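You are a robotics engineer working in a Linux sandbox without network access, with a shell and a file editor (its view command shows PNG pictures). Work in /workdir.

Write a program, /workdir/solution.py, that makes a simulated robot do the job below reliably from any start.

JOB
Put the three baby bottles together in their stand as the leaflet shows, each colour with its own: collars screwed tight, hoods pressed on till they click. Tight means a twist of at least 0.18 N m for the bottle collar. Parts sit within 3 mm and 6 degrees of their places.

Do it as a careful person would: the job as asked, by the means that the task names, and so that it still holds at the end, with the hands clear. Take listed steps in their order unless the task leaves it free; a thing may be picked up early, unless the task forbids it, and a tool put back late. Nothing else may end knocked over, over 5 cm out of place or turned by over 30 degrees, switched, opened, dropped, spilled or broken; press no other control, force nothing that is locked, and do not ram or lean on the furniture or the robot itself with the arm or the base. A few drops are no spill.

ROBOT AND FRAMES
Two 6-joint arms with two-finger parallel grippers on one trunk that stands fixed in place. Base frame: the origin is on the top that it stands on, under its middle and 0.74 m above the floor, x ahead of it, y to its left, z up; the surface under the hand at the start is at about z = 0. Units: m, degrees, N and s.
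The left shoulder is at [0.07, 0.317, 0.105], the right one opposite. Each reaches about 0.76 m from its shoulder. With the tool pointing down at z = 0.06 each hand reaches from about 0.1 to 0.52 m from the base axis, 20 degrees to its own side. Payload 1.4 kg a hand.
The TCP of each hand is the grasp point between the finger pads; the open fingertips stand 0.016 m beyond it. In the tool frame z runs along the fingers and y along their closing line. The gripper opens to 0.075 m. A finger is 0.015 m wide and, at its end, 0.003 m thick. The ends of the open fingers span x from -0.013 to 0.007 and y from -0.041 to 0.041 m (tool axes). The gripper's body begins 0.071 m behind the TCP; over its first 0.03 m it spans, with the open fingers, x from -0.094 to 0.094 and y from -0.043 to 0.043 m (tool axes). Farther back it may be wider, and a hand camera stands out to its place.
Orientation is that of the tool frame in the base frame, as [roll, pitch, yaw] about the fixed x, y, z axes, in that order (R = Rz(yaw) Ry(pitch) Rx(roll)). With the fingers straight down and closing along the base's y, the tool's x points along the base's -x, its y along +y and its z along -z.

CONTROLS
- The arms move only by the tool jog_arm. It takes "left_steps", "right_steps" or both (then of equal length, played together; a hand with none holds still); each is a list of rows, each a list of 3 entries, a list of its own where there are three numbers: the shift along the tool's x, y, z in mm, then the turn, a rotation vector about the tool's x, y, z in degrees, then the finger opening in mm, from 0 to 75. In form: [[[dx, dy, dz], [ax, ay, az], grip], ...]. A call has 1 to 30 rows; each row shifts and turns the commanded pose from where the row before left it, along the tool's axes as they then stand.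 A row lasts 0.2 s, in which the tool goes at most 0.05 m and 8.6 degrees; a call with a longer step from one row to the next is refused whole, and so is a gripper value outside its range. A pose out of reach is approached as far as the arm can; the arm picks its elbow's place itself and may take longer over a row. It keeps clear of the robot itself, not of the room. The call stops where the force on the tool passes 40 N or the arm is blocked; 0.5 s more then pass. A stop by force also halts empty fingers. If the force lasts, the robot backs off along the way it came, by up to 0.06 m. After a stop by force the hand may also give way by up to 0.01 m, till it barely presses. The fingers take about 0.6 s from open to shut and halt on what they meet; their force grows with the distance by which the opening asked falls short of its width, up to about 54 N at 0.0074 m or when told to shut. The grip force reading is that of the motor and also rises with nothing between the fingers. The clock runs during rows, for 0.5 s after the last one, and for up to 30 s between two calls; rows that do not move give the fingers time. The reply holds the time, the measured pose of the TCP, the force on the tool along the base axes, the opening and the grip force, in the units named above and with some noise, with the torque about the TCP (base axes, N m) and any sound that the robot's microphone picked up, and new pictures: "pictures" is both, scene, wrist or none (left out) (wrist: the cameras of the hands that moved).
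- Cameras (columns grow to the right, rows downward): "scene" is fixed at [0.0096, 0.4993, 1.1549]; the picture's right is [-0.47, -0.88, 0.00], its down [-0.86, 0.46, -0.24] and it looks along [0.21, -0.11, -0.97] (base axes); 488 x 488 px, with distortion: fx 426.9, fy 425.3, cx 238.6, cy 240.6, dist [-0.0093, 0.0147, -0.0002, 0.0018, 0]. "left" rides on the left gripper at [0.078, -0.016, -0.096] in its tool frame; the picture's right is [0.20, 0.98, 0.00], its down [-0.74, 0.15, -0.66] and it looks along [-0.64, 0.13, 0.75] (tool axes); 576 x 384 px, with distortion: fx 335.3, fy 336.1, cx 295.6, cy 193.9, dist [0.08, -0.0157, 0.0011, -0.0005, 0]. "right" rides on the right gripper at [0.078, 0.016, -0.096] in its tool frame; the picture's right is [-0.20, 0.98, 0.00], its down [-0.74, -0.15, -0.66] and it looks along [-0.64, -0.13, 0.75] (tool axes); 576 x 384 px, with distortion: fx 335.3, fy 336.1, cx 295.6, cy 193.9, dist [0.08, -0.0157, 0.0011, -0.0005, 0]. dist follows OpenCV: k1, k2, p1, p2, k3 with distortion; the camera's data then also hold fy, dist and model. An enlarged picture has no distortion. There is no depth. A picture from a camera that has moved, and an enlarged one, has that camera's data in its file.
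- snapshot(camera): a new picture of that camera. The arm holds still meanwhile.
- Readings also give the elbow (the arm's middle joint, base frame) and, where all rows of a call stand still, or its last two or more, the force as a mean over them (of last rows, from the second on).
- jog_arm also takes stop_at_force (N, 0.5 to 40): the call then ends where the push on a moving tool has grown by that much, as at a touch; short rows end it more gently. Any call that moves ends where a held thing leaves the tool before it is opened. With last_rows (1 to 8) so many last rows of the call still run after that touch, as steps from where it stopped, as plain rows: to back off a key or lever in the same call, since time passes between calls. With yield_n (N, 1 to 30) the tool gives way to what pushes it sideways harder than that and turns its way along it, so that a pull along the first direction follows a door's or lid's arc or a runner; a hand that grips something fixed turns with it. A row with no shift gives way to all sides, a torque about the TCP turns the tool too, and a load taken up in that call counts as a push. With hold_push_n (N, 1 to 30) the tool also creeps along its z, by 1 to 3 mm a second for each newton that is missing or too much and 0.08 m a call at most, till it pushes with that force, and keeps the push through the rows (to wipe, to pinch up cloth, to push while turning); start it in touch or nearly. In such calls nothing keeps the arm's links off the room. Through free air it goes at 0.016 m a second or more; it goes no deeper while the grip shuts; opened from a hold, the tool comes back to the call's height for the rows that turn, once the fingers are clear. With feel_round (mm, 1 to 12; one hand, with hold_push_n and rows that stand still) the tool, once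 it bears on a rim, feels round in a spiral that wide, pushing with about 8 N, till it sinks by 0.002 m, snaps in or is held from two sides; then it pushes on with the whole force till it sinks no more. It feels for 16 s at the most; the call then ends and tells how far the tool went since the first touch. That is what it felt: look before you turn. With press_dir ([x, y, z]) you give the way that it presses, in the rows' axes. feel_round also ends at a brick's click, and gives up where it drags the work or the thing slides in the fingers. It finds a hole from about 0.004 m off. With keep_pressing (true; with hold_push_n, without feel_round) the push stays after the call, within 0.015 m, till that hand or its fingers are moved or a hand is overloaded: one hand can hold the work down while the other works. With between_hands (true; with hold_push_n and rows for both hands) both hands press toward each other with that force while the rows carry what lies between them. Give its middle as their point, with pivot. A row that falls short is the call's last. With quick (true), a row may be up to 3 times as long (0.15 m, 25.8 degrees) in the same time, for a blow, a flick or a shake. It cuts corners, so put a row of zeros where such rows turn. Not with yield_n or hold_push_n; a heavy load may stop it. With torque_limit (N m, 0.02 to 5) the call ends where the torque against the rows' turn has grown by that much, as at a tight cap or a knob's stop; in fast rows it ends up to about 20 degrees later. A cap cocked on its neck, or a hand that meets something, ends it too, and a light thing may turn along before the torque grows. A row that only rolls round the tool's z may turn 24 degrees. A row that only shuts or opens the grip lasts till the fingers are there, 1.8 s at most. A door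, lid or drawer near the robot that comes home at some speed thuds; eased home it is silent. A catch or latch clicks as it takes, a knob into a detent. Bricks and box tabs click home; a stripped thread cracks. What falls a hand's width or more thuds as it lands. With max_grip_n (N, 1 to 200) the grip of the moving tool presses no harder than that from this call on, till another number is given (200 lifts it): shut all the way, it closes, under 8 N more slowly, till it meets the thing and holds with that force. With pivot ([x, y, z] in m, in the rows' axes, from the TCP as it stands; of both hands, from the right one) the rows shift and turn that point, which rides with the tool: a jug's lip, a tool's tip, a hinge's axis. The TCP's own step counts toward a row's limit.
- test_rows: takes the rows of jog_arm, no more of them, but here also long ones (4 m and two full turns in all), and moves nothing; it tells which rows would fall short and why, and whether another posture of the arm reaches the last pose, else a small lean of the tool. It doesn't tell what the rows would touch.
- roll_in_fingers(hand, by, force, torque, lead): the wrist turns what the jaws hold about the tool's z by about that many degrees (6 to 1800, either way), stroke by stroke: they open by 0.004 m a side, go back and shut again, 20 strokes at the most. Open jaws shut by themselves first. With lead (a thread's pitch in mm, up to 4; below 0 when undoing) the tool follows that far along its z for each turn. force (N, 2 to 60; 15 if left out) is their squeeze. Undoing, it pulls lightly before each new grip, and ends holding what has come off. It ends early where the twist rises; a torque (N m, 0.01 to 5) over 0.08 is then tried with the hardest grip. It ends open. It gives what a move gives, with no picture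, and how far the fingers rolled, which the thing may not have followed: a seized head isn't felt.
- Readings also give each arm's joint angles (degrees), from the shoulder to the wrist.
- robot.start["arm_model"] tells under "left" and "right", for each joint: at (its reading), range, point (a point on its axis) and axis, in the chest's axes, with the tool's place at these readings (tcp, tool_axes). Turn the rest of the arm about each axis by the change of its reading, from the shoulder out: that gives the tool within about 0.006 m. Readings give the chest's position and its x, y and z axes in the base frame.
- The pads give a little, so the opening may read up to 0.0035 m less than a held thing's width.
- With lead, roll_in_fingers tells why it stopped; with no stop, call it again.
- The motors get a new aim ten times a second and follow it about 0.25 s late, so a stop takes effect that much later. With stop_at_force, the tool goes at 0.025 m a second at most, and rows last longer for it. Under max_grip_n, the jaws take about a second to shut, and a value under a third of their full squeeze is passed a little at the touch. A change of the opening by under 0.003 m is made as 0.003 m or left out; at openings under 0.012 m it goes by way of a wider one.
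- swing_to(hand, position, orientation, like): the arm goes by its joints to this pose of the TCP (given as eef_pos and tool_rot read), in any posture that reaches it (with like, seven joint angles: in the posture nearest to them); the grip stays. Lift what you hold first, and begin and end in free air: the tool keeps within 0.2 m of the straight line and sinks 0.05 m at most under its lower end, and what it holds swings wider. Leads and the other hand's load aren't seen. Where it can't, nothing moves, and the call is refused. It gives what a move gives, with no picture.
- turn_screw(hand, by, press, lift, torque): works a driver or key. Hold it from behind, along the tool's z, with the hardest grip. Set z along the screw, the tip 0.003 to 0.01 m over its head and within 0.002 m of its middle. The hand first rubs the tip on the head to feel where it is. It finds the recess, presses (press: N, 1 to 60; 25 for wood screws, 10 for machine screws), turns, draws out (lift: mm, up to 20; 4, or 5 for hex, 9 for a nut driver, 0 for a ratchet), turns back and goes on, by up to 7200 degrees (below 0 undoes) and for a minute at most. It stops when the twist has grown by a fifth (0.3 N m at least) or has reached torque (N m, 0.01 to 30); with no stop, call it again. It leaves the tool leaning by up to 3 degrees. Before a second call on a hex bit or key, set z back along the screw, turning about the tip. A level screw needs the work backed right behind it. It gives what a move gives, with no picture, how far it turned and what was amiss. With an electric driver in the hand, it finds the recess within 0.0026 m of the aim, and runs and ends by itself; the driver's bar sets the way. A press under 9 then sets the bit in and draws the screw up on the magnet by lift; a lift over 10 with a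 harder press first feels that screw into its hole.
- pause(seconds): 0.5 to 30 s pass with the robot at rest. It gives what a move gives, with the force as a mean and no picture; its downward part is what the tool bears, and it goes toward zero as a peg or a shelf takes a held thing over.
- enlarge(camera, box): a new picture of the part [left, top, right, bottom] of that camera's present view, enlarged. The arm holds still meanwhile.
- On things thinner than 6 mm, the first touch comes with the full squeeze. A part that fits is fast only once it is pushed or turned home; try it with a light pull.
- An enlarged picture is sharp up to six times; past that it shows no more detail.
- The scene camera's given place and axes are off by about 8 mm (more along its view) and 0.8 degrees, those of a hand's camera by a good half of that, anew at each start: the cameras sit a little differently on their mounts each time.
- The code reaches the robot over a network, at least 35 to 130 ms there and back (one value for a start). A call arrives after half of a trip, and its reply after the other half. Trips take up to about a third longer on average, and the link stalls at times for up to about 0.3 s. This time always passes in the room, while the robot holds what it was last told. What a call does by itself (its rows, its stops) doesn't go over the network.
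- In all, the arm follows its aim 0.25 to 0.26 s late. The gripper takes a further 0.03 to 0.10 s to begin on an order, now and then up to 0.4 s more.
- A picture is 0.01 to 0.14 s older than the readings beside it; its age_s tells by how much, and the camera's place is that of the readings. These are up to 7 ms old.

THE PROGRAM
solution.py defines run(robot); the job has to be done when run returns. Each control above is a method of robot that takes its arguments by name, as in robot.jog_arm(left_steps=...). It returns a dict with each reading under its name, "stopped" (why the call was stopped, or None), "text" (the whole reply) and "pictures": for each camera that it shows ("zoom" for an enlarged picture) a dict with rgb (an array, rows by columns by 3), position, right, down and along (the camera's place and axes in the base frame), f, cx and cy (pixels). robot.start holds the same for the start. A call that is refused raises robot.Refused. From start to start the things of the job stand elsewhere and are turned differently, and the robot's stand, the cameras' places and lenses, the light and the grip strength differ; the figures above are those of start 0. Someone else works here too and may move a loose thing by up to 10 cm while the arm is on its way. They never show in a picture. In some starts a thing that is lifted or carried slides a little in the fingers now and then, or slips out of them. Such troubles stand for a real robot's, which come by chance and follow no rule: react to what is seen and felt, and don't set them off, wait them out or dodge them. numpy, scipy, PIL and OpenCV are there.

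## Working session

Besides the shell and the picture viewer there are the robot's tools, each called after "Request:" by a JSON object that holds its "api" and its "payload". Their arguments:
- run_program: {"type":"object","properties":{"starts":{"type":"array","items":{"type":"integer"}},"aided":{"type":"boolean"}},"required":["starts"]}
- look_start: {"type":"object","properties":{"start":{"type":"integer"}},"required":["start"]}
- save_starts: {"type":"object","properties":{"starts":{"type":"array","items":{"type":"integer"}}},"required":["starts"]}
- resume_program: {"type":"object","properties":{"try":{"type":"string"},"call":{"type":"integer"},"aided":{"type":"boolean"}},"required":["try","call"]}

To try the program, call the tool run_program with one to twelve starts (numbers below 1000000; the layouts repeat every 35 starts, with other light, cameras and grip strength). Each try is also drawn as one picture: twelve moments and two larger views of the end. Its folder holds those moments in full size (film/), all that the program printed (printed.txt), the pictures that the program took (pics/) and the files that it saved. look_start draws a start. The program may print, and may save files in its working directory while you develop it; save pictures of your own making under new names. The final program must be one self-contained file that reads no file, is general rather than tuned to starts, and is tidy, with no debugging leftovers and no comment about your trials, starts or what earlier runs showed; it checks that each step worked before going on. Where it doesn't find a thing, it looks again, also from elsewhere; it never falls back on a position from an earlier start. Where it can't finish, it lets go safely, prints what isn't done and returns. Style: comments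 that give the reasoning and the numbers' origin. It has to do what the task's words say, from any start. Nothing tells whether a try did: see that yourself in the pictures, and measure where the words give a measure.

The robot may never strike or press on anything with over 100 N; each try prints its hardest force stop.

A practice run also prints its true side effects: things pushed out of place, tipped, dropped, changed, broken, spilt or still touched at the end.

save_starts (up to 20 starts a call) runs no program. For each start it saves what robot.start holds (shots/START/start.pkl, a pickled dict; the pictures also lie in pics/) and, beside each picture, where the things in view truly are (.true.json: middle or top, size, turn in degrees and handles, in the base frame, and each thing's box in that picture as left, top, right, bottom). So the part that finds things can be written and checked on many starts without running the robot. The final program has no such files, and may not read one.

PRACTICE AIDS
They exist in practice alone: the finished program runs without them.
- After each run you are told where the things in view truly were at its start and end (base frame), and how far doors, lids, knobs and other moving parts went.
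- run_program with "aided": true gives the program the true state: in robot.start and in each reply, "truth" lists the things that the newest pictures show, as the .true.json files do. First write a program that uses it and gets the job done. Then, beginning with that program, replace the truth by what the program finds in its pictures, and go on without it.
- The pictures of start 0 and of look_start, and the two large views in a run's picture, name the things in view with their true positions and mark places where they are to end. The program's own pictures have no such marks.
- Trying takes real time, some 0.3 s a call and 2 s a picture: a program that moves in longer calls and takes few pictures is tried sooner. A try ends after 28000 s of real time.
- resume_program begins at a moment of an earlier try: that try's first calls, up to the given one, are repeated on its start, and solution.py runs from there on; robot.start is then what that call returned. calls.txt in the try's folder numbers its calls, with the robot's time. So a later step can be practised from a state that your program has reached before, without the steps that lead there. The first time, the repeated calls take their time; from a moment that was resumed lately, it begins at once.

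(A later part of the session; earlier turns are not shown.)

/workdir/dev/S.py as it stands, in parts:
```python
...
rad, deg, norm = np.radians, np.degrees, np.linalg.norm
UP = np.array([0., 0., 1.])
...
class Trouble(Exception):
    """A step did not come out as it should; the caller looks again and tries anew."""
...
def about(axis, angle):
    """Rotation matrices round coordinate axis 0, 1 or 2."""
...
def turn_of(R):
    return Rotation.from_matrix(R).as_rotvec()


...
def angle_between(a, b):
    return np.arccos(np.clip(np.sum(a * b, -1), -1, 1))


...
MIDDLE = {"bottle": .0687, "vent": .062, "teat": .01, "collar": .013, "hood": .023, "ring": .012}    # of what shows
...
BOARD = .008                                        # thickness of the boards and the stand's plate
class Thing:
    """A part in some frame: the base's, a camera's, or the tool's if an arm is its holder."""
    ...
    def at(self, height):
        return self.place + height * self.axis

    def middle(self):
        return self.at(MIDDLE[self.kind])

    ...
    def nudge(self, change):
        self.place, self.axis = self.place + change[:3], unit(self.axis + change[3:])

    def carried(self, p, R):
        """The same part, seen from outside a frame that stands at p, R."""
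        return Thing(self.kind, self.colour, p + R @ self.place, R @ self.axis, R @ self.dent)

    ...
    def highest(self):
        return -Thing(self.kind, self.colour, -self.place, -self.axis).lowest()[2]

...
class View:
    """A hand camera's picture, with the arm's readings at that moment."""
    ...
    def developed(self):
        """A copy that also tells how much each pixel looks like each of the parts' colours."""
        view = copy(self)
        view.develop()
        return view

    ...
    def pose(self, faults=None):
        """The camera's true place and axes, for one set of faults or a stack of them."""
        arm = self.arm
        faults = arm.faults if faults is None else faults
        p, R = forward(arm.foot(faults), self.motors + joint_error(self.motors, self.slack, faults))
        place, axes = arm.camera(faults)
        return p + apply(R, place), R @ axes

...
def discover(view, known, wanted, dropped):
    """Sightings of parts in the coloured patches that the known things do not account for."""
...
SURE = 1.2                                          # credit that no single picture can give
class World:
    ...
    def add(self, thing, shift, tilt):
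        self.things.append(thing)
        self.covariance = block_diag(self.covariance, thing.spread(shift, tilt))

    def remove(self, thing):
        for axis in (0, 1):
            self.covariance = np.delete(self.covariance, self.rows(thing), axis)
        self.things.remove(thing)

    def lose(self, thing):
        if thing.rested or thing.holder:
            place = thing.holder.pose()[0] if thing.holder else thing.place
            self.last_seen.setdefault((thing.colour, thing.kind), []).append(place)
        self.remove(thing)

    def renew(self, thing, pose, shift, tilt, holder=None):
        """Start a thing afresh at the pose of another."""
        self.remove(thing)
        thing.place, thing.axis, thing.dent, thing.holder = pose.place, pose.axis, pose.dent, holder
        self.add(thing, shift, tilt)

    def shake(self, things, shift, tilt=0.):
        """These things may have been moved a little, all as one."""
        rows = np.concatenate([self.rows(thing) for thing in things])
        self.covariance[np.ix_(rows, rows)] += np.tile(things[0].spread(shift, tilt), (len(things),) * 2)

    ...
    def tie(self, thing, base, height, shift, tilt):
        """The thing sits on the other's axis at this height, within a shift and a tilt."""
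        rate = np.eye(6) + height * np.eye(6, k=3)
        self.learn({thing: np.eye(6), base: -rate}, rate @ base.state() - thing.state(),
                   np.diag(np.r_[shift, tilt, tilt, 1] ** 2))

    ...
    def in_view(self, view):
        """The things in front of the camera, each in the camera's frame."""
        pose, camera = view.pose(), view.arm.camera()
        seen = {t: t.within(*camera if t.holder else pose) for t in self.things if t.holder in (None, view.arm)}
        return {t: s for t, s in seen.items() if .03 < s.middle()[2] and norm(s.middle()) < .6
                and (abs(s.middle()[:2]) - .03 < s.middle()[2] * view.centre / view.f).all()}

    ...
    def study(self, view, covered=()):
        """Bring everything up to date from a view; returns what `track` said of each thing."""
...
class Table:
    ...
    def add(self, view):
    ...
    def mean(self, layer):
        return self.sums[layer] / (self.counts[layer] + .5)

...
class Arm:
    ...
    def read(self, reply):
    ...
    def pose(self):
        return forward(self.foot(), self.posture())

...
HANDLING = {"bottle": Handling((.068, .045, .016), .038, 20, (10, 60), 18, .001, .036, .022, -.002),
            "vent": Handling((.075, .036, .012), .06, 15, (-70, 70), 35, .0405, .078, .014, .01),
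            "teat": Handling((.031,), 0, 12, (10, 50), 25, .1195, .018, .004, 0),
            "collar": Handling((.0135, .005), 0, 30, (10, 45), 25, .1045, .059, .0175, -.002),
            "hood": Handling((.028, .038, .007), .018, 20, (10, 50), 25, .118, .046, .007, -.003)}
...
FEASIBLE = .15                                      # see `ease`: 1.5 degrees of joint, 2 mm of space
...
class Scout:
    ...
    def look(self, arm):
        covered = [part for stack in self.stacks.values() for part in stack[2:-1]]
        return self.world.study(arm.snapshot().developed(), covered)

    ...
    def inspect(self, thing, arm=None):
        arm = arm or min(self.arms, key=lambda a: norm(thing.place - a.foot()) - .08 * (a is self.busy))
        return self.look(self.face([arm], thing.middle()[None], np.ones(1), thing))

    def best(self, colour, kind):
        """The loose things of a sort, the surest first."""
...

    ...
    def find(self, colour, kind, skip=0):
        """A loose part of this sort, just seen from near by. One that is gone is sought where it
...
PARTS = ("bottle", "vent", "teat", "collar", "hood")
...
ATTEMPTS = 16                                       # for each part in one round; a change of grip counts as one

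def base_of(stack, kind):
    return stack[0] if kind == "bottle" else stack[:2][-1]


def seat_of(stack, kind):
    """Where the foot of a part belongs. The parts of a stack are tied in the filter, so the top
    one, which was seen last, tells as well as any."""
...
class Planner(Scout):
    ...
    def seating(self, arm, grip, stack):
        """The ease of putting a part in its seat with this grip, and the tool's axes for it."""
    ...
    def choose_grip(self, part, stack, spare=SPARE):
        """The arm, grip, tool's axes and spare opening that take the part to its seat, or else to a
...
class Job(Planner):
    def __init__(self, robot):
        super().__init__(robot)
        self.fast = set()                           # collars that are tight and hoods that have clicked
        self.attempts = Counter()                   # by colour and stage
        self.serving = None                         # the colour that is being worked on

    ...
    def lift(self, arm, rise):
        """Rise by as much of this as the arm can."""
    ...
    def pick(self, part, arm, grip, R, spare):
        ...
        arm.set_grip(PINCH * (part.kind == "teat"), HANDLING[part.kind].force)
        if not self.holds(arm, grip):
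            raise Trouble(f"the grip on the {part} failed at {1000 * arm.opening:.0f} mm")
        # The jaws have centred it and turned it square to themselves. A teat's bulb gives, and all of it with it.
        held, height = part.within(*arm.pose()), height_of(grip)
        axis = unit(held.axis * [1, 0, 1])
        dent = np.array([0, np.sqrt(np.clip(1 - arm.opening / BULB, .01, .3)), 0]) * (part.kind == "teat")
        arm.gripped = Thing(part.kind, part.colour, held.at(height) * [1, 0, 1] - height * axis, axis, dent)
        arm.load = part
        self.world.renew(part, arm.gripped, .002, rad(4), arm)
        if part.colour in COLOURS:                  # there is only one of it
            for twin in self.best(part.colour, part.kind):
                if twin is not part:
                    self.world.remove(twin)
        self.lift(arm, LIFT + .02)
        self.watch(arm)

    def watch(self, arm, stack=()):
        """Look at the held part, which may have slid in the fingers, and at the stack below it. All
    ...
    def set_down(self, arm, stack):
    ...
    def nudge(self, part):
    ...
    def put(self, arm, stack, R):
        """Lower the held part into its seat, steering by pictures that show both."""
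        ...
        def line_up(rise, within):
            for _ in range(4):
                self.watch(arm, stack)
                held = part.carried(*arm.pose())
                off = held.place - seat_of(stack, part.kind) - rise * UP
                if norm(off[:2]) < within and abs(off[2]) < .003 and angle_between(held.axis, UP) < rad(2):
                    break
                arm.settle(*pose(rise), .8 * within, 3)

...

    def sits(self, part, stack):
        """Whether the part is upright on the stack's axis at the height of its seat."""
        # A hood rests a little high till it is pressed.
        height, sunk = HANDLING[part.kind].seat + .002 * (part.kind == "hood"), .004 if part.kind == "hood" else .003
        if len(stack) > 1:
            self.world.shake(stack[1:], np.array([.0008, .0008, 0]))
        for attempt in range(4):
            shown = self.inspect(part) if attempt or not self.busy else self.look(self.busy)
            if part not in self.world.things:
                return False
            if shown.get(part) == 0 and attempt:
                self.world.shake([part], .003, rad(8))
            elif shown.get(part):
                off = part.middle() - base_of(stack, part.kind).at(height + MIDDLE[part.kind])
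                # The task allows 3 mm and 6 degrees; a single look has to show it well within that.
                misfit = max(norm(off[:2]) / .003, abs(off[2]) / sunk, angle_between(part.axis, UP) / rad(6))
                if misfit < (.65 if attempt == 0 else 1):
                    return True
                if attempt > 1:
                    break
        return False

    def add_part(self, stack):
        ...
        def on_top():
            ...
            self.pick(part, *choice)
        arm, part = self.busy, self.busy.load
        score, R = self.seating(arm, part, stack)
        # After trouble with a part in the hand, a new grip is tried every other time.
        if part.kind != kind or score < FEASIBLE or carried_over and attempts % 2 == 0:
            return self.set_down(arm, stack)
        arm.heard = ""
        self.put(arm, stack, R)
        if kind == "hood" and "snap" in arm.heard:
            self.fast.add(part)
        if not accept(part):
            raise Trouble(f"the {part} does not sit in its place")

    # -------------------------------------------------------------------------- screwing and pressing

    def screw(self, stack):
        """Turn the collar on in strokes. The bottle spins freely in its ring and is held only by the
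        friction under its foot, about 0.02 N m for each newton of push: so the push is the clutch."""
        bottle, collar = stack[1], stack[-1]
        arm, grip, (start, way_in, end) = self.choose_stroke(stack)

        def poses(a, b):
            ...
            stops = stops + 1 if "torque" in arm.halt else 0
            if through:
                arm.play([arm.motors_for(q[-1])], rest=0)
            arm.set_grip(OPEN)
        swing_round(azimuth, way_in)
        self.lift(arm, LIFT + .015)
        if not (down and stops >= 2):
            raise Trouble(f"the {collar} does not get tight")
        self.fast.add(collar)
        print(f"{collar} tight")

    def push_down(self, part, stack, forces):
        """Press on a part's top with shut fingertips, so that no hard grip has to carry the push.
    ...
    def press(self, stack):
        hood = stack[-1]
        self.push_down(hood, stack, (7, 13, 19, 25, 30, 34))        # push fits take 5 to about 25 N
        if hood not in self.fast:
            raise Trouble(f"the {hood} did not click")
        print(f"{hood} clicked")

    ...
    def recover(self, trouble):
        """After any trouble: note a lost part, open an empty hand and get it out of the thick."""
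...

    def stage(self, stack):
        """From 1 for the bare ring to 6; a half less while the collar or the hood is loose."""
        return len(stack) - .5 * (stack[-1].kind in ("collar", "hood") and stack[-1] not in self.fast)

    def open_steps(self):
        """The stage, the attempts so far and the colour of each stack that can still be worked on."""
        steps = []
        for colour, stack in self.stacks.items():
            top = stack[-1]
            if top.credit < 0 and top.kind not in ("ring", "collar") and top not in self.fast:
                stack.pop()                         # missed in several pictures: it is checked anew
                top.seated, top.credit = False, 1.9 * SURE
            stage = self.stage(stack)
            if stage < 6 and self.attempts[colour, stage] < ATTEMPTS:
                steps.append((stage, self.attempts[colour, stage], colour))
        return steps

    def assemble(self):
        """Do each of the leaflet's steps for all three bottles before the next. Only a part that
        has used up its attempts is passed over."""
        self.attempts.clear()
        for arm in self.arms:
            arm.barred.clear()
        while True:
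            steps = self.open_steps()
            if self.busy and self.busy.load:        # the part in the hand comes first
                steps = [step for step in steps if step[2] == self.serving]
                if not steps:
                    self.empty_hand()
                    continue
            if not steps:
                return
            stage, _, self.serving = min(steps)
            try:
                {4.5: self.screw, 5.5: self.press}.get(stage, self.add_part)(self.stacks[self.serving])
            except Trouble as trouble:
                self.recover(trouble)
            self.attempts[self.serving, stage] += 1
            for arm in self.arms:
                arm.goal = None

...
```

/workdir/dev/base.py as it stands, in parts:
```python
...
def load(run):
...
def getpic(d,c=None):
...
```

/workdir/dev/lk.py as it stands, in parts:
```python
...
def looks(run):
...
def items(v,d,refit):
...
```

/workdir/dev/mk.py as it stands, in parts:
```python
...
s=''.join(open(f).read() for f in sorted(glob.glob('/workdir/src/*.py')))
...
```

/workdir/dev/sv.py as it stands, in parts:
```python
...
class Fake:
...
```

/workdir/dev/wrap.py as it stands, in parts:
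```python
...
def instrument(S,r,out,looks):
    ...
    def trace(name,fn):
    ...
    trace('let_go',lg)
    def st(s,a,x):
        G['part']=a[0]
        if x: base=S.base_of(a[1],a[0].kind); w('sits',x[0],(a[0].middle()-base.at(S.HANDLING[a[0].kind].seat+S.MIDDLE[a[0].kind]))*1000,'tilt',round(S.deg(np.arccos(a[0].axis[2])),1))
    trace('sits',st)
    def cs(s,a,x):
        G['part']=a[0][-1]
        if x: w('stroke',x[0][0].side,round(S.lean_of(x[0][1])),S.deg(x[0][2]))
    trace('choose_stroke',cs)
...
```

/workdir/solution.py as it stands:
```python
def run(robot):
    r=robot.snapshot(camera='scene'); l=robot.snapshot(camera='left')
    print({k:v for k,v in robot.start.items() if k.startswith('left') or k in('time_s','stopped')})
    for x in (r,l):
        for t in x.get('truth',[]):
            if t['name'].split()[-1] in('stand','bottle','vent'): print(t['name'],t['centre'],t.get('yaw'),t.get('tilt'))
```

```bash
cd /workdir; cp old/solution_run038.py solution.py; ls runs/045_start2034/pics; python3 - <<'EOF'
import cv2,glob
f=glob.glob('/workdir/runs/045_start2034/pics/*left.png')[0]; cv2.imwrite('/workdir/v/a.png',cv2.resize(cv2.imread(f),None,fx=2,fy=2,interpolation=cv2.INTER_CUBIC))
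EOF
```

```text
391_left.json
391_left.png
392_scene.json
392_scene.png
393_left.json
393_left.png
```

View /workdir/v/a.png

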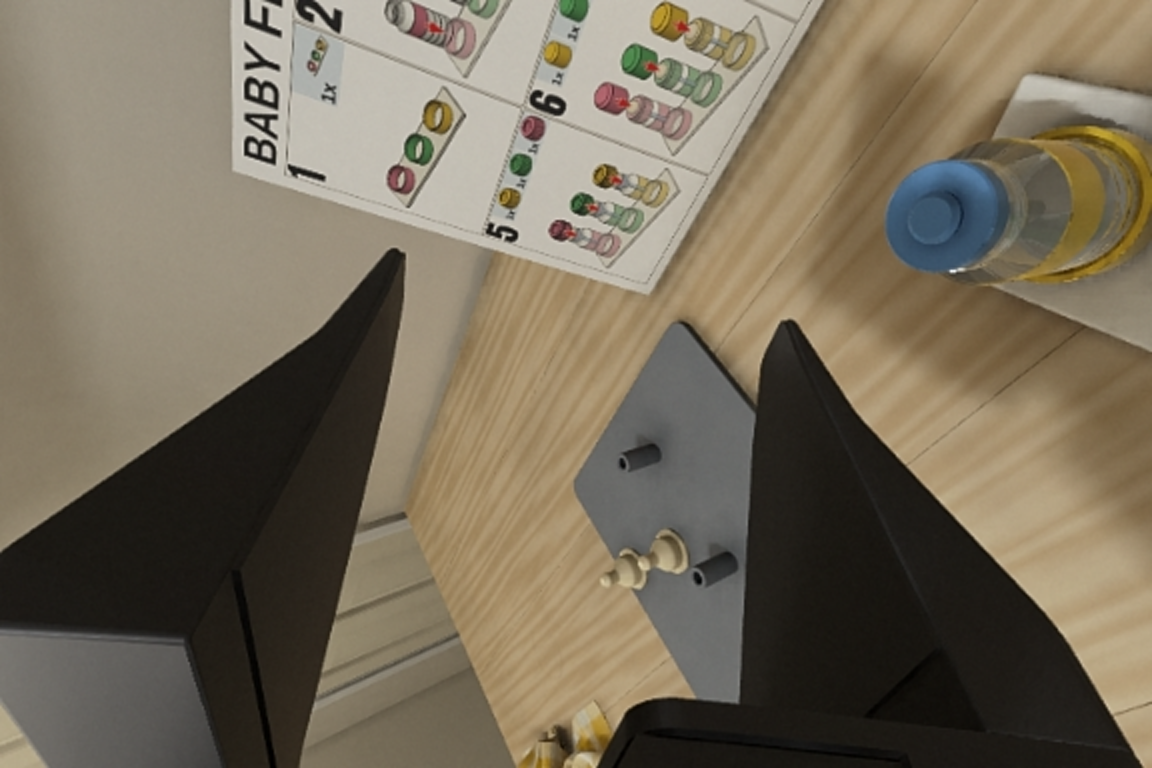

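```bash
cd /workdir; python3 dev/mk.py; cat dev/sv.py; cat runs/045_start2034/pics/391_left.json; cat > /tmp/fn.py <<'EOF'
import sys,json; sys.path.insert(0,'/workdir/dev')
from lk import *
run='/workdir/runs/043_start2034'; L=load(run); K=looks(run); d=K[max(K)]
st=dict(L[0][3]); st['pictures']={c:getpic(st,c) for c in st['pictures']}
lo=S.lookouts; S.lookouts=lambda a:None
pic=json.load(open('/workdir/runs/045_start2034/pics/391_left.json')); pic['rgb']=cv2.imread('/workdir/runs/045_start2034/pics/391_left.png')[...,::-1].copy()
for k in('f','fy','cx','cy','dist'): pic.setdefault(k,st['pictures']['left'][k])
for trial in range(8):
    rng=np.random.default_rng(trial)
    j=Job(Fake(st)); a=j.arms[0]; a.faults=d['faults'].copy(); a.wood=d['wood']; j.world.covariance*=.01
    a.read({'left_eef_pos': [0.3683, 0.2587, 0.2996], 'left_tool_rot': [-123.5, -5.3, -78.8],'left_opening': 0.0749,'left_joint angles': [5.9, -34.1, 0.0, 113.3, 44.8, 101.3, 103.9]})
    T={}
    for x,h,seated,cr in d['things']:
        t=Thing(*x)
        if t.kind=='teat' or t.kind=='vent' and t.place[0]<.25: continue
        t.seated,t.credit,t.rested=seated,cr,True; j.world.add(t,.001,.01)
        if t.kind=='vent' and t.place[0]>.35: V=t
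    V.seated=False; V.place=V.place+rng.normal(0,.0015,3); j.world.renew(V,V,.003,rad(6)); V.credit,V.best=1.9*SURE,0
    j.world.dropped.add(('blue','vent')); j.world.leaflet=(.56,0,.5)
    before=list(j.world.things); v=View(a,pic).developed(); shown=j.world.study(v)
    print({str(t):s and round(s,2) for t,s in shown.items()},V in j.world.things,V.place,V.axis,[(str(t),t.place,t.axis,round(t.best,2)) for t in j.world.things if t not in before])
    known=[s for t,s in j.world.in_view(v).items() if t.kind!='vent']
    if not trial: print('discover:',[(s.thing.carried(*v.pose()).middle(),s.thing.carried(*v.pose()).axis,round(s.score,2),round(s.share,2)) for s in discover(v,known,{('blue','vent')},{('blue','vent')})])
EOF
python3 /tmp/fn.py
```

```text
"offline survey harness"
import sys,os,glob,time,pickle; sys.path.insert(0,'/workdir/dev')
os.environ['OMP_NUM_THREADS']=os.environ['OPENBLAS_NUM_THREADS']='1'
import S
from S import *
from base import load,getpic
from mont import mont
cv2.setNumThreads(1)
np.set_printoptions(precision=3,suppress=True,linewidth=200)
HALF=dict(bottle=.055,vent=.0415,teat=.0185,collar=.0135,hood=.0235,ring=.0115)
class Fake:
    def __init__(s,start): s.start=start
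    def jog_arm(s,**k): return s.next
    def snapshot(s,camera): return {'pictures':{camera:s.pic}}
def views_of(run):
    L=load(run); rob=Fake(L[0][3]); arms={k:Arm(rob,k) for k in SIDES}; V={k:[] for k in SIDES}; P={k:[] for k in SIDES}; T={}
    for n,name,k,d in L:
        for t in d.get('truth',[]): T[(t['name'],tuple(t['centre']))]=t
        if name=='jog_arm':
            s='left' if 'left_steps' in k else 'right'; a=arms[s]; b=a.motors; a.read(d); a.slack=np.clip(a.slack-(a.motors-b)/rad(.2)*(abs(a.motors-b)>rad(1)),-1,1)
        if name=='snapshot' and k['camera']!='scene':
            a=arms[k['camera']]; rob.pic=getpic(d); p=a.snapshot(); V[a.side].append(View(a,p)); V[a.side][-1].n=n; P[a.side].append(p)
    for k in SIDES: arms[k].wood=wood_tint(V[k])
    return arms,V,truths(T.values())
def truths(T):
    out=[]
    for t in T:
        k=t['name'].split()[-1]; c=np.array(t['centre'])
        if k=='stand': out+=[('ring',c+.09*j*about(2,rad(t['yaw']))[:,0]+[0,0,.0035],0) for j in(-1,0,1)]
        elif k in HALF: out.append((k,c-[0,0,.0005*(k in('hood','collar','teat'))],t['tilt']))
    return out
def match(T,t):
    c=t.at(HALF[t.kind]); o=[x for x in T if x[0]==t.kind]
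    x=min(o,key=lambda x:norm(x[1]-c)); return c-x[1],deg(np.arccos(t.axis[2]))-x[2]
def draw(view,items,z=2):
    im=cv2.resize(view.rgb[...,::-1],None,fx=z,fy=z,interpolation=cv2.INTER_CUBIC)
    for s,col,*oth in items:
        e=edges_of(view,s.thing,oth[0] if oth else [])
        for u,k in zip(e.pixels,e.sorts): cv2.circle(im,tuple(np.round((u+.5)*z-.5).astype(int).tolist()),1 if z>1 and k==0 else 0,col,-1)
        u=view.pixel(s.thing.middle())*z; cv2.putText(im,f'{s.thing.kind[0]}{s.score:.2f}/{s.share:.1f}',(int(u[0])-30,int(u[1])-25*z),0,.5,col,1)
    return im
ALL=[(c,k) for c in KINDS for k in KINDS[c]]
{"position": [0.3118, 0.1757, 0.3709], "right": [-0.4749, -0.3774, -0.795], "down": [-0.7674, 0.6196, 0.1643], "along": [0.4306, 0.6882, -0.584], "f": 335.3, "cx": 295.6, "cy": 193.9, "fy": 336.1, "dist": [0.08, -0.0157, 0.0011, -0.0005, 0], "model": "radial", "age_s": 0.045}{'yellow ring': np.float64(0.66), 'blue vent': np.float64(0.87), 'green bottle': None, 'yellow bottle': 0} True [0.395 0.255 0.047] [0.009 0.01  1.   ] [('beige teat', array([0.418, 0.624, 0.006]), array([ 0.002, -0.061,  0.998]), np.float64(0.91))]
discover: [(array([0.397, 0.256, 0.107]), array([-0.021,  0.014,  1.   ]), np.float64(0.89), np.float64(0.65))]
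{'yellow ring': np.float64(0.66), 'blue vent': np.float64(0.88), 'green bottle': None, 'yellow bottle': 0} True [0.396 0.255 0.047] [0.009 0.006 1.   ] [('beige teat', array([0.418, 0.624, 0.006]), array([ 0.001, -0.06 ,  0.998]), np.float64(0.91))]
{'yellow ring': np.float64(0.66), 'blue vent': np.float64(0.88), 'green bottle': None, 'yellow bottle': 0} True [0.396 0.255 0.046] [0.008 0.009 1.   ] [('beige teat', array([0.418, 0.627, 0.003]), array([ 0.007, -0.018,  1.   ]), np.float64(0.91))]
{'yellow ring': np.float64(0.66), 'blue vent': np.float64(0.88), 'green bottle': None, 'yellow bottle': 0} True [0.396 0.254 0.047] [0.003 0.017 1.   ] [('beige teat', array([0.418, 0.623, 0.005]), array([ 0.002, -0.062,  0.998]), np.float64(0.91))]
{'yellow ring': np.float64(0.66), 'blue vent': np.float64(0.88), 'green bottle': None, 'yellow bottle': 0} True [0.395 0.254 0.048] [0.011 0.012 1.   ] []
{'yellow ring': np.float64(0.66), 'blue vent': np.float64(0.88), 'green bottle': None, 'yellow bottle': 0} True [0.395 0.255 0.047] [0.008 0.011 1.   ] [('beige teat', array([0.418, 0.623, 0.006]), array([ 0.003, -0.059,  0.998]), np.float64(0.91))]
{'yellow ring': np.float64(0.66), 'blue vent': np.float64(0.88), 'green bottle': None, 'yellow bottle': 0} True [0.397 0.256 0.044] [ 0.003 -0.     1.   ] [('beige teat', array([0.418, 0.627, 0.003]), array([ 0.008, -0.019,  1.   ]), np.float64(0.91))]
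{'yellow ring': np.float64(0.66), 'blue vent': np.float64(0.87), 'green bottle': None, 'yellow bottle': 0} True [0.396 0.255 0.046] [0.007 0.006 1.   ] [('beige teat', array([0.418, 0.624, 0.006]), array([ 0.002, -0.059,  0.998]), np.float64(0.9))]
```

```bash
cd /workdir; cat > /tmp/cr.py <<'EOF'
import sys; sys.path.insert(0,'/workdir/dev')
from lk import *
for run in sorted(glob.glob('/workdir/runs/0[34][0-9]_start*')):
    if int(run.split('/')[-1][:3])<33 or not os.path.exists(run+'/looks.pkl'): continue
    try: K=looks(run)
    except Exception as e: continue
    lo={}
    for n,d in K.items():
        for x,h,seated,cr in d['things']:
            if seated and cr<0: lo.setdefault(x[1][0]+x[0][0],[]).append(n)
    print(run[14:],len(K),{k:(v[0],v[-1]) for k,v in lo.items()})
EOF
python3 /tmp/cr.py
```

```text
033_start146 0 {}
034_start146 236 {}
034_start148 227 {}
034_start152 234 {}
034_start153 283 {}
034_start29 247 {'yc': (690, 735)}
034_start48 295 {}
037_start2006 212 {}
037_start2010 219 {}
039_start1 0 {}
040_start1 232 {}
040_start2 272 {}
040_start26 263 {'pb': (205, 216), 'gb': (268, 268)}
040_start28 305 {}
040_start29 238 {'yc': (601, 659)}
040_start3 433 {'gb': (241, 311)}
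040_start30 277 {}
040_start31 239 {'gb': (276, 806)}
040_start33 241 {}
040_start34 241 {}
040_start4 1581 {'pr': (377, 3520), 'yb': (3100, 3102)}
040_start48 320 {}
041_start10 1130 {'yb': (201, 208)}
041_start11 259 {}
041_start12 277 {}
041_start14 2009 {'gc': (1637, 4410)}
041_start15 313 {}
041_start16 260 {}
041_start17 303 {}
041_start5 285 {}
041_start6 1030 {'pb': (548, 550)}
041_start7 249 {}
041_start8 240 {}
041_start9 253 {}
043_start2034 163 {}
```

```bash
cd /workdir; cat > /tmp/e.py <<'EOF'
import sys; sys.path.insert(0,'dev'); from ed import *
sub('60','''def base_of(stack, kind):''','''def next_sort(stack):
    """The colour and kind of the part that an unfinished stack takes next."""
    kind = PARTS[len(stack) - 1]
    return {"vent": "blue", "teat": "beige"}.get(kind, stack[0].colour), kind


def base_of(stack, kind):''')
a=open('src/60_job.py').read()
i,j=a.index('    def sits(self, part, stack):'),a.index('    # -------------------------------------------------------------------------- screwing and pressing')
a=a[:i]+'''    def on_top(self, stack):
        """The part that a stack takes next, if one lies loose in or about its seat."""
        if len(stack) > len(PARTS):
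            return None
        colour, kind = next_sort(stack)
        middle = seat_of(stack, kind) + MIDDLE[kind] * UP
        return next((t for t in self.best(colour, kind) if not t.holder and norm(t.middle() - middle) < .035), None)

    def sitting(self, stack):
        """The part on top, if it proves to be upright on the stack's axis at the height of its seat."""
        kind = next_sort(stack)[1]
        # A hood rests a little high till it is pressed.
        height, sunk = HANDLING[kind].seat + .002 * (kind == "hood"), .004 if kind == "hood" else .003
        if len(stack) > 1:
            self.world.shake(stack[1:], np.array([.0008, .0008, 0]))
        for attempt in range(4):
            part = self.on_top(stack)               # a better fit may have replaced it in the last look
            if not part:
                break
            score = (self.inspect(part) if attempt or not self.busy else self.look(self.busy)).get(part)
            if part not in self.world.things:
                continue
            if score == 0 and attempt:
                self.world.shake([part], .003, rad(8))
            elif score:
                off = part.middle() - base_of(stack, kind).at(height + MIDDLE[kind])
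                # The task allows 3 mm and 6 degrees; a single look has to show it well within that.
                misfit = max(norm(off[:2]) / .003, abs(off[2]) / sunk, angle_between(part.axis, UP) / rad(6))
                if misfit < (.65 if attempt == 0 else 1):
                    return part
                if attempt > 1:
                    break
        return None

    def accept(self, stack):
        """Count the part on top to the stack if it sits there; True if it does."""
        part = self.on_top(stack) and self.sitting(stack)
        if part:
            self.world.tie(part, base_of(stack, part.kind), HANDLING[part.kind].seat,
                           [.001, .001, .003 if part.kind in ("collar", "hood") else .0004], rad(.7))
            part.seated = True
            stack.append(part)
            print(f"{part} placed")
        return bool(part)

    def add_part(self, stack):
        """Take the stack's next part one stage on: to its seat, or to where it can be gripped better."""
        colour, kind = next_sort(stack)
        attempts = self.attempts[stack[0].colour, len(stack)]
        carried_over = self.busy and self.busy.load
        if not carried_over:
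            if self.accept(stack):
                return
            part = self.on_top(stack) or self.find(colour, kind, attempts)
            if any(part is self.on_top(other) for other in self.stacks.values() if other is not stack):
                return                              # vents and teats are alike, but that one has its bottle
            choice = self.choose_grip(part, stack)
            if not choice:                          # perched in its seat, or wedged against something
                return self.push_down(part, stack, [7]) if part is self.on_top(stack) else self.nudge(part)
            self.pick(part, *choice)
        arm, part = self.busy, self.busy.load
        score, R = self.seating(arm, part, stack)
        # After trouble with a part in the hand, a new grip is tried every other time.
        if score < FEASIBLE or carried_over and attempts % 2 == 0:
            return self.set_down(arm, stack)
        arm.heard = ""
        self.put(arm, stack, R)
        clicked = kind == "hood" and "snap" in arm.heard
        if not self.accept(stack):
            self.world.dropped.add((colour, kind))
            raise Trouble(f"the {part} does not sit in its place")
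        if clicked:
            self.fast.add(stack[-1])

'''+a[j:]
open('src/60_job.py','w').write(a)
sub('60','''                self.watch(arm, stack)
                held = part''','''                self.watch(arm, stack)
                if self.on_top(stack) and self.on_top(stack).credit > SURE:
                    raise Trouble(f"there is a {part} in that place already")
                held = part''')
sub('60','''        steps = []
        for colour, stack in self.stacks.items():
            top = stack[-1]
            if top.credit < 0 and top.kind not in ("ring", "collar") and top not in self.fast:
                stack.pop()                         # missed in several pictures: it is checked anew
                top.seated, top.credit = False, 1.9 * SURE
            stage = self.stage(stack)
            if stage < 6 and self.attempts[colour, stage] < ATTEMPTS:
                steps.append((stage, self.attempts[colour, stage], colour))
        return steps
''','''        stages = {colour: self.stage(stack) for colour, stack in self.stacks.items()}
        return [(stage, self.attempts[colour, stage], colour) for colour, stage in stages.items()
                if stage < 6 and self.attempts[colour, stage] < ATTEMPTS]
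''')
sub('60','''    def stage(self, stack):''','''    def review(self, stack):
        """The stack's top was missed in several pictures. If its ring is missing too, the whole
        stand has been moved; if not, that part is checked anew."""
        ring, top = stack[0], stack[-1]
        self.world.shake(sum(self.stacks.values(), []), np.array([.003, .003, 0]))
        try:
            gone = not any(self.inspect(ring).get(ring) for _ in range(4)) and ring.credit < SURE
        except Trouble as trouble:
            return self.recover(trouble)
        top.credit = 1.9 * SURE
        if gone:
            self.follow_stand()
        elif top.kind not in ("ring", "collar") and top not in self.fast:
            stack.pop().seated = False

    def follow_stand(self):
        """Seek the rings anew, keeping above all that stands in them, and put that where they are."""
        print("the stand has been moved")
        parts = sum(self.stacks.values(), [])
        self.floor = max(part.highest() for part in parts)
        for part in parts:
            self.world.lose(part)
        for colour, stack in self.stacks.items():
            stack[0] = self.find(colour, "ring")
            stack[0].seated = True
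            for base, part in zip(stack, stack[1:]):
                part.place, part.axis, part.credit = np.r_[base.place[:2], part.place[2]], UP, 1.9 * SURE
                self.world.add(part, .01, rad(6))
                self.world.tie(part, base, part.place[2] - base.place[2], [.001] * 3, rad(.7))
        self.floor = BOARD

    def stage(self, stack):''')
sub('60','''            steps = self.open_steps()
            if self.busy and self.busy.load:        # the part in the hand comes first
''','''            holding = self.busy and self.busy.load
            for stack in self.stacks.values():
                if stack[-1].credit < 0 and not holding:
                    self.review(stack)
            steps = self.open_steps()
            if holding:                             # the part in the hand comes first
''')
EOF
python3 /tmp/e.py; python3 dev/mk.py; awk 'length>120{print FILENAME": "FNR": "length}' dev/S.py; grep -n "def assemble" -A34 src/60_job.py
```

```text
616:    def assemble(self):
617-        """Do each of the leaflet's steps for all three bottles before the next. Only a part that
618-        has used up its attempts is passed over."""
619-        self.attempts.clear()
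620-        for arm in self.arms:
621-            arm.barred.clear()
622-        while True:
623-            holding = self.busy and self.busy.load
624-            for stack in self.stacks.values():
625-                if stack[-1].credit < 0 and not holding:
626-                    self.review(stack)
627-            steps = self.open_steps()
628-            if holding:                             # the part in the hand comes first
629-                steps = [step for step in steps if step[2] == self.serving]
630-                if not steps:
631-                    self.empty_hand()
632-                    continue
633-            if not steps:
634-                return
635-            stage, _, self.serving = min(steps)
636-            try:
637-                {4.5: self.screw, 5.5: self.press}.get(stage, self.add_part)(self.stacks[self.serving])
638-            except Trouble as trouble:
639-                self.recover(trouble)
640-            self.attempts[self.serving, stage] += 1
641-            for arm in self.arms:
642-                arm.goal = None
643-
644-    def empty_hand(self):
645-        """Put down a part that can't be fitted; as a last resort, on whatever is below it."""
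646-        arm = self.busy
647-        for _ in range(3):
648-            try:
649-                if arm.load:
650-                    self.set_down(arm, self.stacks[self.serving])
```

```bash
cd /workdir; cat > /tmp/e.py <<'EOF'
import sys; sys.path.insert(0,'dev'); from ed import *
sub('60','''        clicked = kind == "hood" and "snap" in arm.heard
        if not self.accept(stack):
            self.world.dropped.add((colour, kind))
            raise Trouble(f"the {part} does not sit in its place")
        if clicked:
            self.fast.add(stack[-1])
''','''        if kind == "hood" and "snap" in arm.heard:
            self.fast.add(str(part))
        if not self.accept(stack):
            self.world.dropped.add((colour, kind))
            raise Trouble(f"the {part} does not sit in its place")
''')
sub('60','''        arm.load = part
''','''        arm.load = part
        self.fast.discard(str(part))
''')
sub('60','self.fast.add(collar)','self.fast.add(str(collar))')
sub('60','''            self.fast.add(part)
        self.lift(arm, .025)''','''            self.fast.add(str(part))
        self.lift(arm, .025)''')
sub('60','if hood not in self.fast','if str(hood) not in self.fast')
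sub('60','and top not in self.fast','and str(top) not in self.fast')
sub('60','and stack[-1] not in self.fast','and str(stack[-1]) not in self.fast')
sub('60','# collars that are tight and hoods that have clicked','# names of the tight collars and of the hoods that have clicked')
w=open('dev/wrap.py').read()
i,j=w.index('    def st(s,a,x):'),w.index('    def cs(s,a,x):')
w=w[:i]+'''    def st(s,a,x):
        t=G['part']=s.on_top(a[0])
        if x and t: base=S.base_of(a[0],t.kind); w('sits',bool(x[0]),(t.middle()-base.at(S.HANDLING[t.kind].seat+S.MIDDLE[t.kind]))*1000,'tilt',round(S.deg(np.arccos(t.axis[2])),1))
        elif x: w('sits: gone')
    trace('sitting',st)
    trace('review',lambda s,a,x: w('review',a[0][-1],'done' if x else '',a[0][0].place))
'''+w[j:]
open('dev/wrap.py','w').write(w)
EOF
python3 /tmp/e.py; grep -n "self.fast" src/60_job.py; cat > dev/exp/shove.py <<'EOF'
# the program's idea of the stand is displaced once (as if the stand had moved); one vent or teat check is denied
_put=Job.put; _acc=Job.accept; _rng=np.random.default_rng(); _n=Counter()
_when=int(_rng.integers(1,16)); _deny=(str(_rng.choice(['vent','teat'])),int(_rng.integers(1,3)),bool(_rng.integers(2)))
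def put_(self,arm,stack,R):
    _n['put']+=1; _n[arm.load.kind]+=1; _n['fresh']=1
    if _n['put']==_when:
        c=np.mean([s[0].place for s in self.stacks.values()],0); d=about(2,_rng.uniform(0,6.3))[:,0]*_rng.uniform(.008,.05); T=about(2,_rng.normal(0,.08))
        for s in self.stacks.values():
            for t in s: t.place=c+d+T@(t.place-c)
        print('SHOVE',arm.load,d,deg(turn_of(T)[2]))
        R=self.seating(arm,arm.load,stack)[1]
    return _put(self,arm,stack,R)
def acc_(self,stack):
    k=next_sort(stack)[1]
    if _n.pop('fresh',0) and not self.busy.load and (k,_n[k])==_deny[:2] and self.on_top(stack):
        print('DENY',k,'forgotten'*_deny[2])
        if _deny[2]: self.world.remove(self.on_top(stack))
        return False
    return _acc(self,stack)
Job.put=put_; Job.accept=acc_
_os=Job.open_steps
def _open(self):
    s=_os(self)
    return [] if self.arms[0].robot.n>1300 or _n['put']>max(_when+2,9) and all(t[-1].credit>0 for t in self.stacks.values()) and not self.busy.load and min(s,default=[9])[0]>=4 and not any(self.on_top(t) for t in self.stacks.values()) else s
Job.open_steps=_open
EOF
python3 dev/mk.py dev shove; awk 'length>120{print FILENAME": "FNR": "length}' dev/S.py; cp -r src old/src_ctx14a
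```

```text
177:        self.fast = set()                           # names of the tight collars and of the hoods that have clicked
259:        self.fast.discard(str(part))
425:            self.fast.add(str(part))
485:        self.fast.add(str(collar))
513:            self.fast.add(str(part))
522:        if str(hood) not in self.fast:
587:        elif top.kind not in ("ring", "collar") and str(top) not in self.fast:
608:        return len(stack) - .5 * (stack[-1].kind in ("collar", "hood") and str(stack[-1]) not in self.fast)
```

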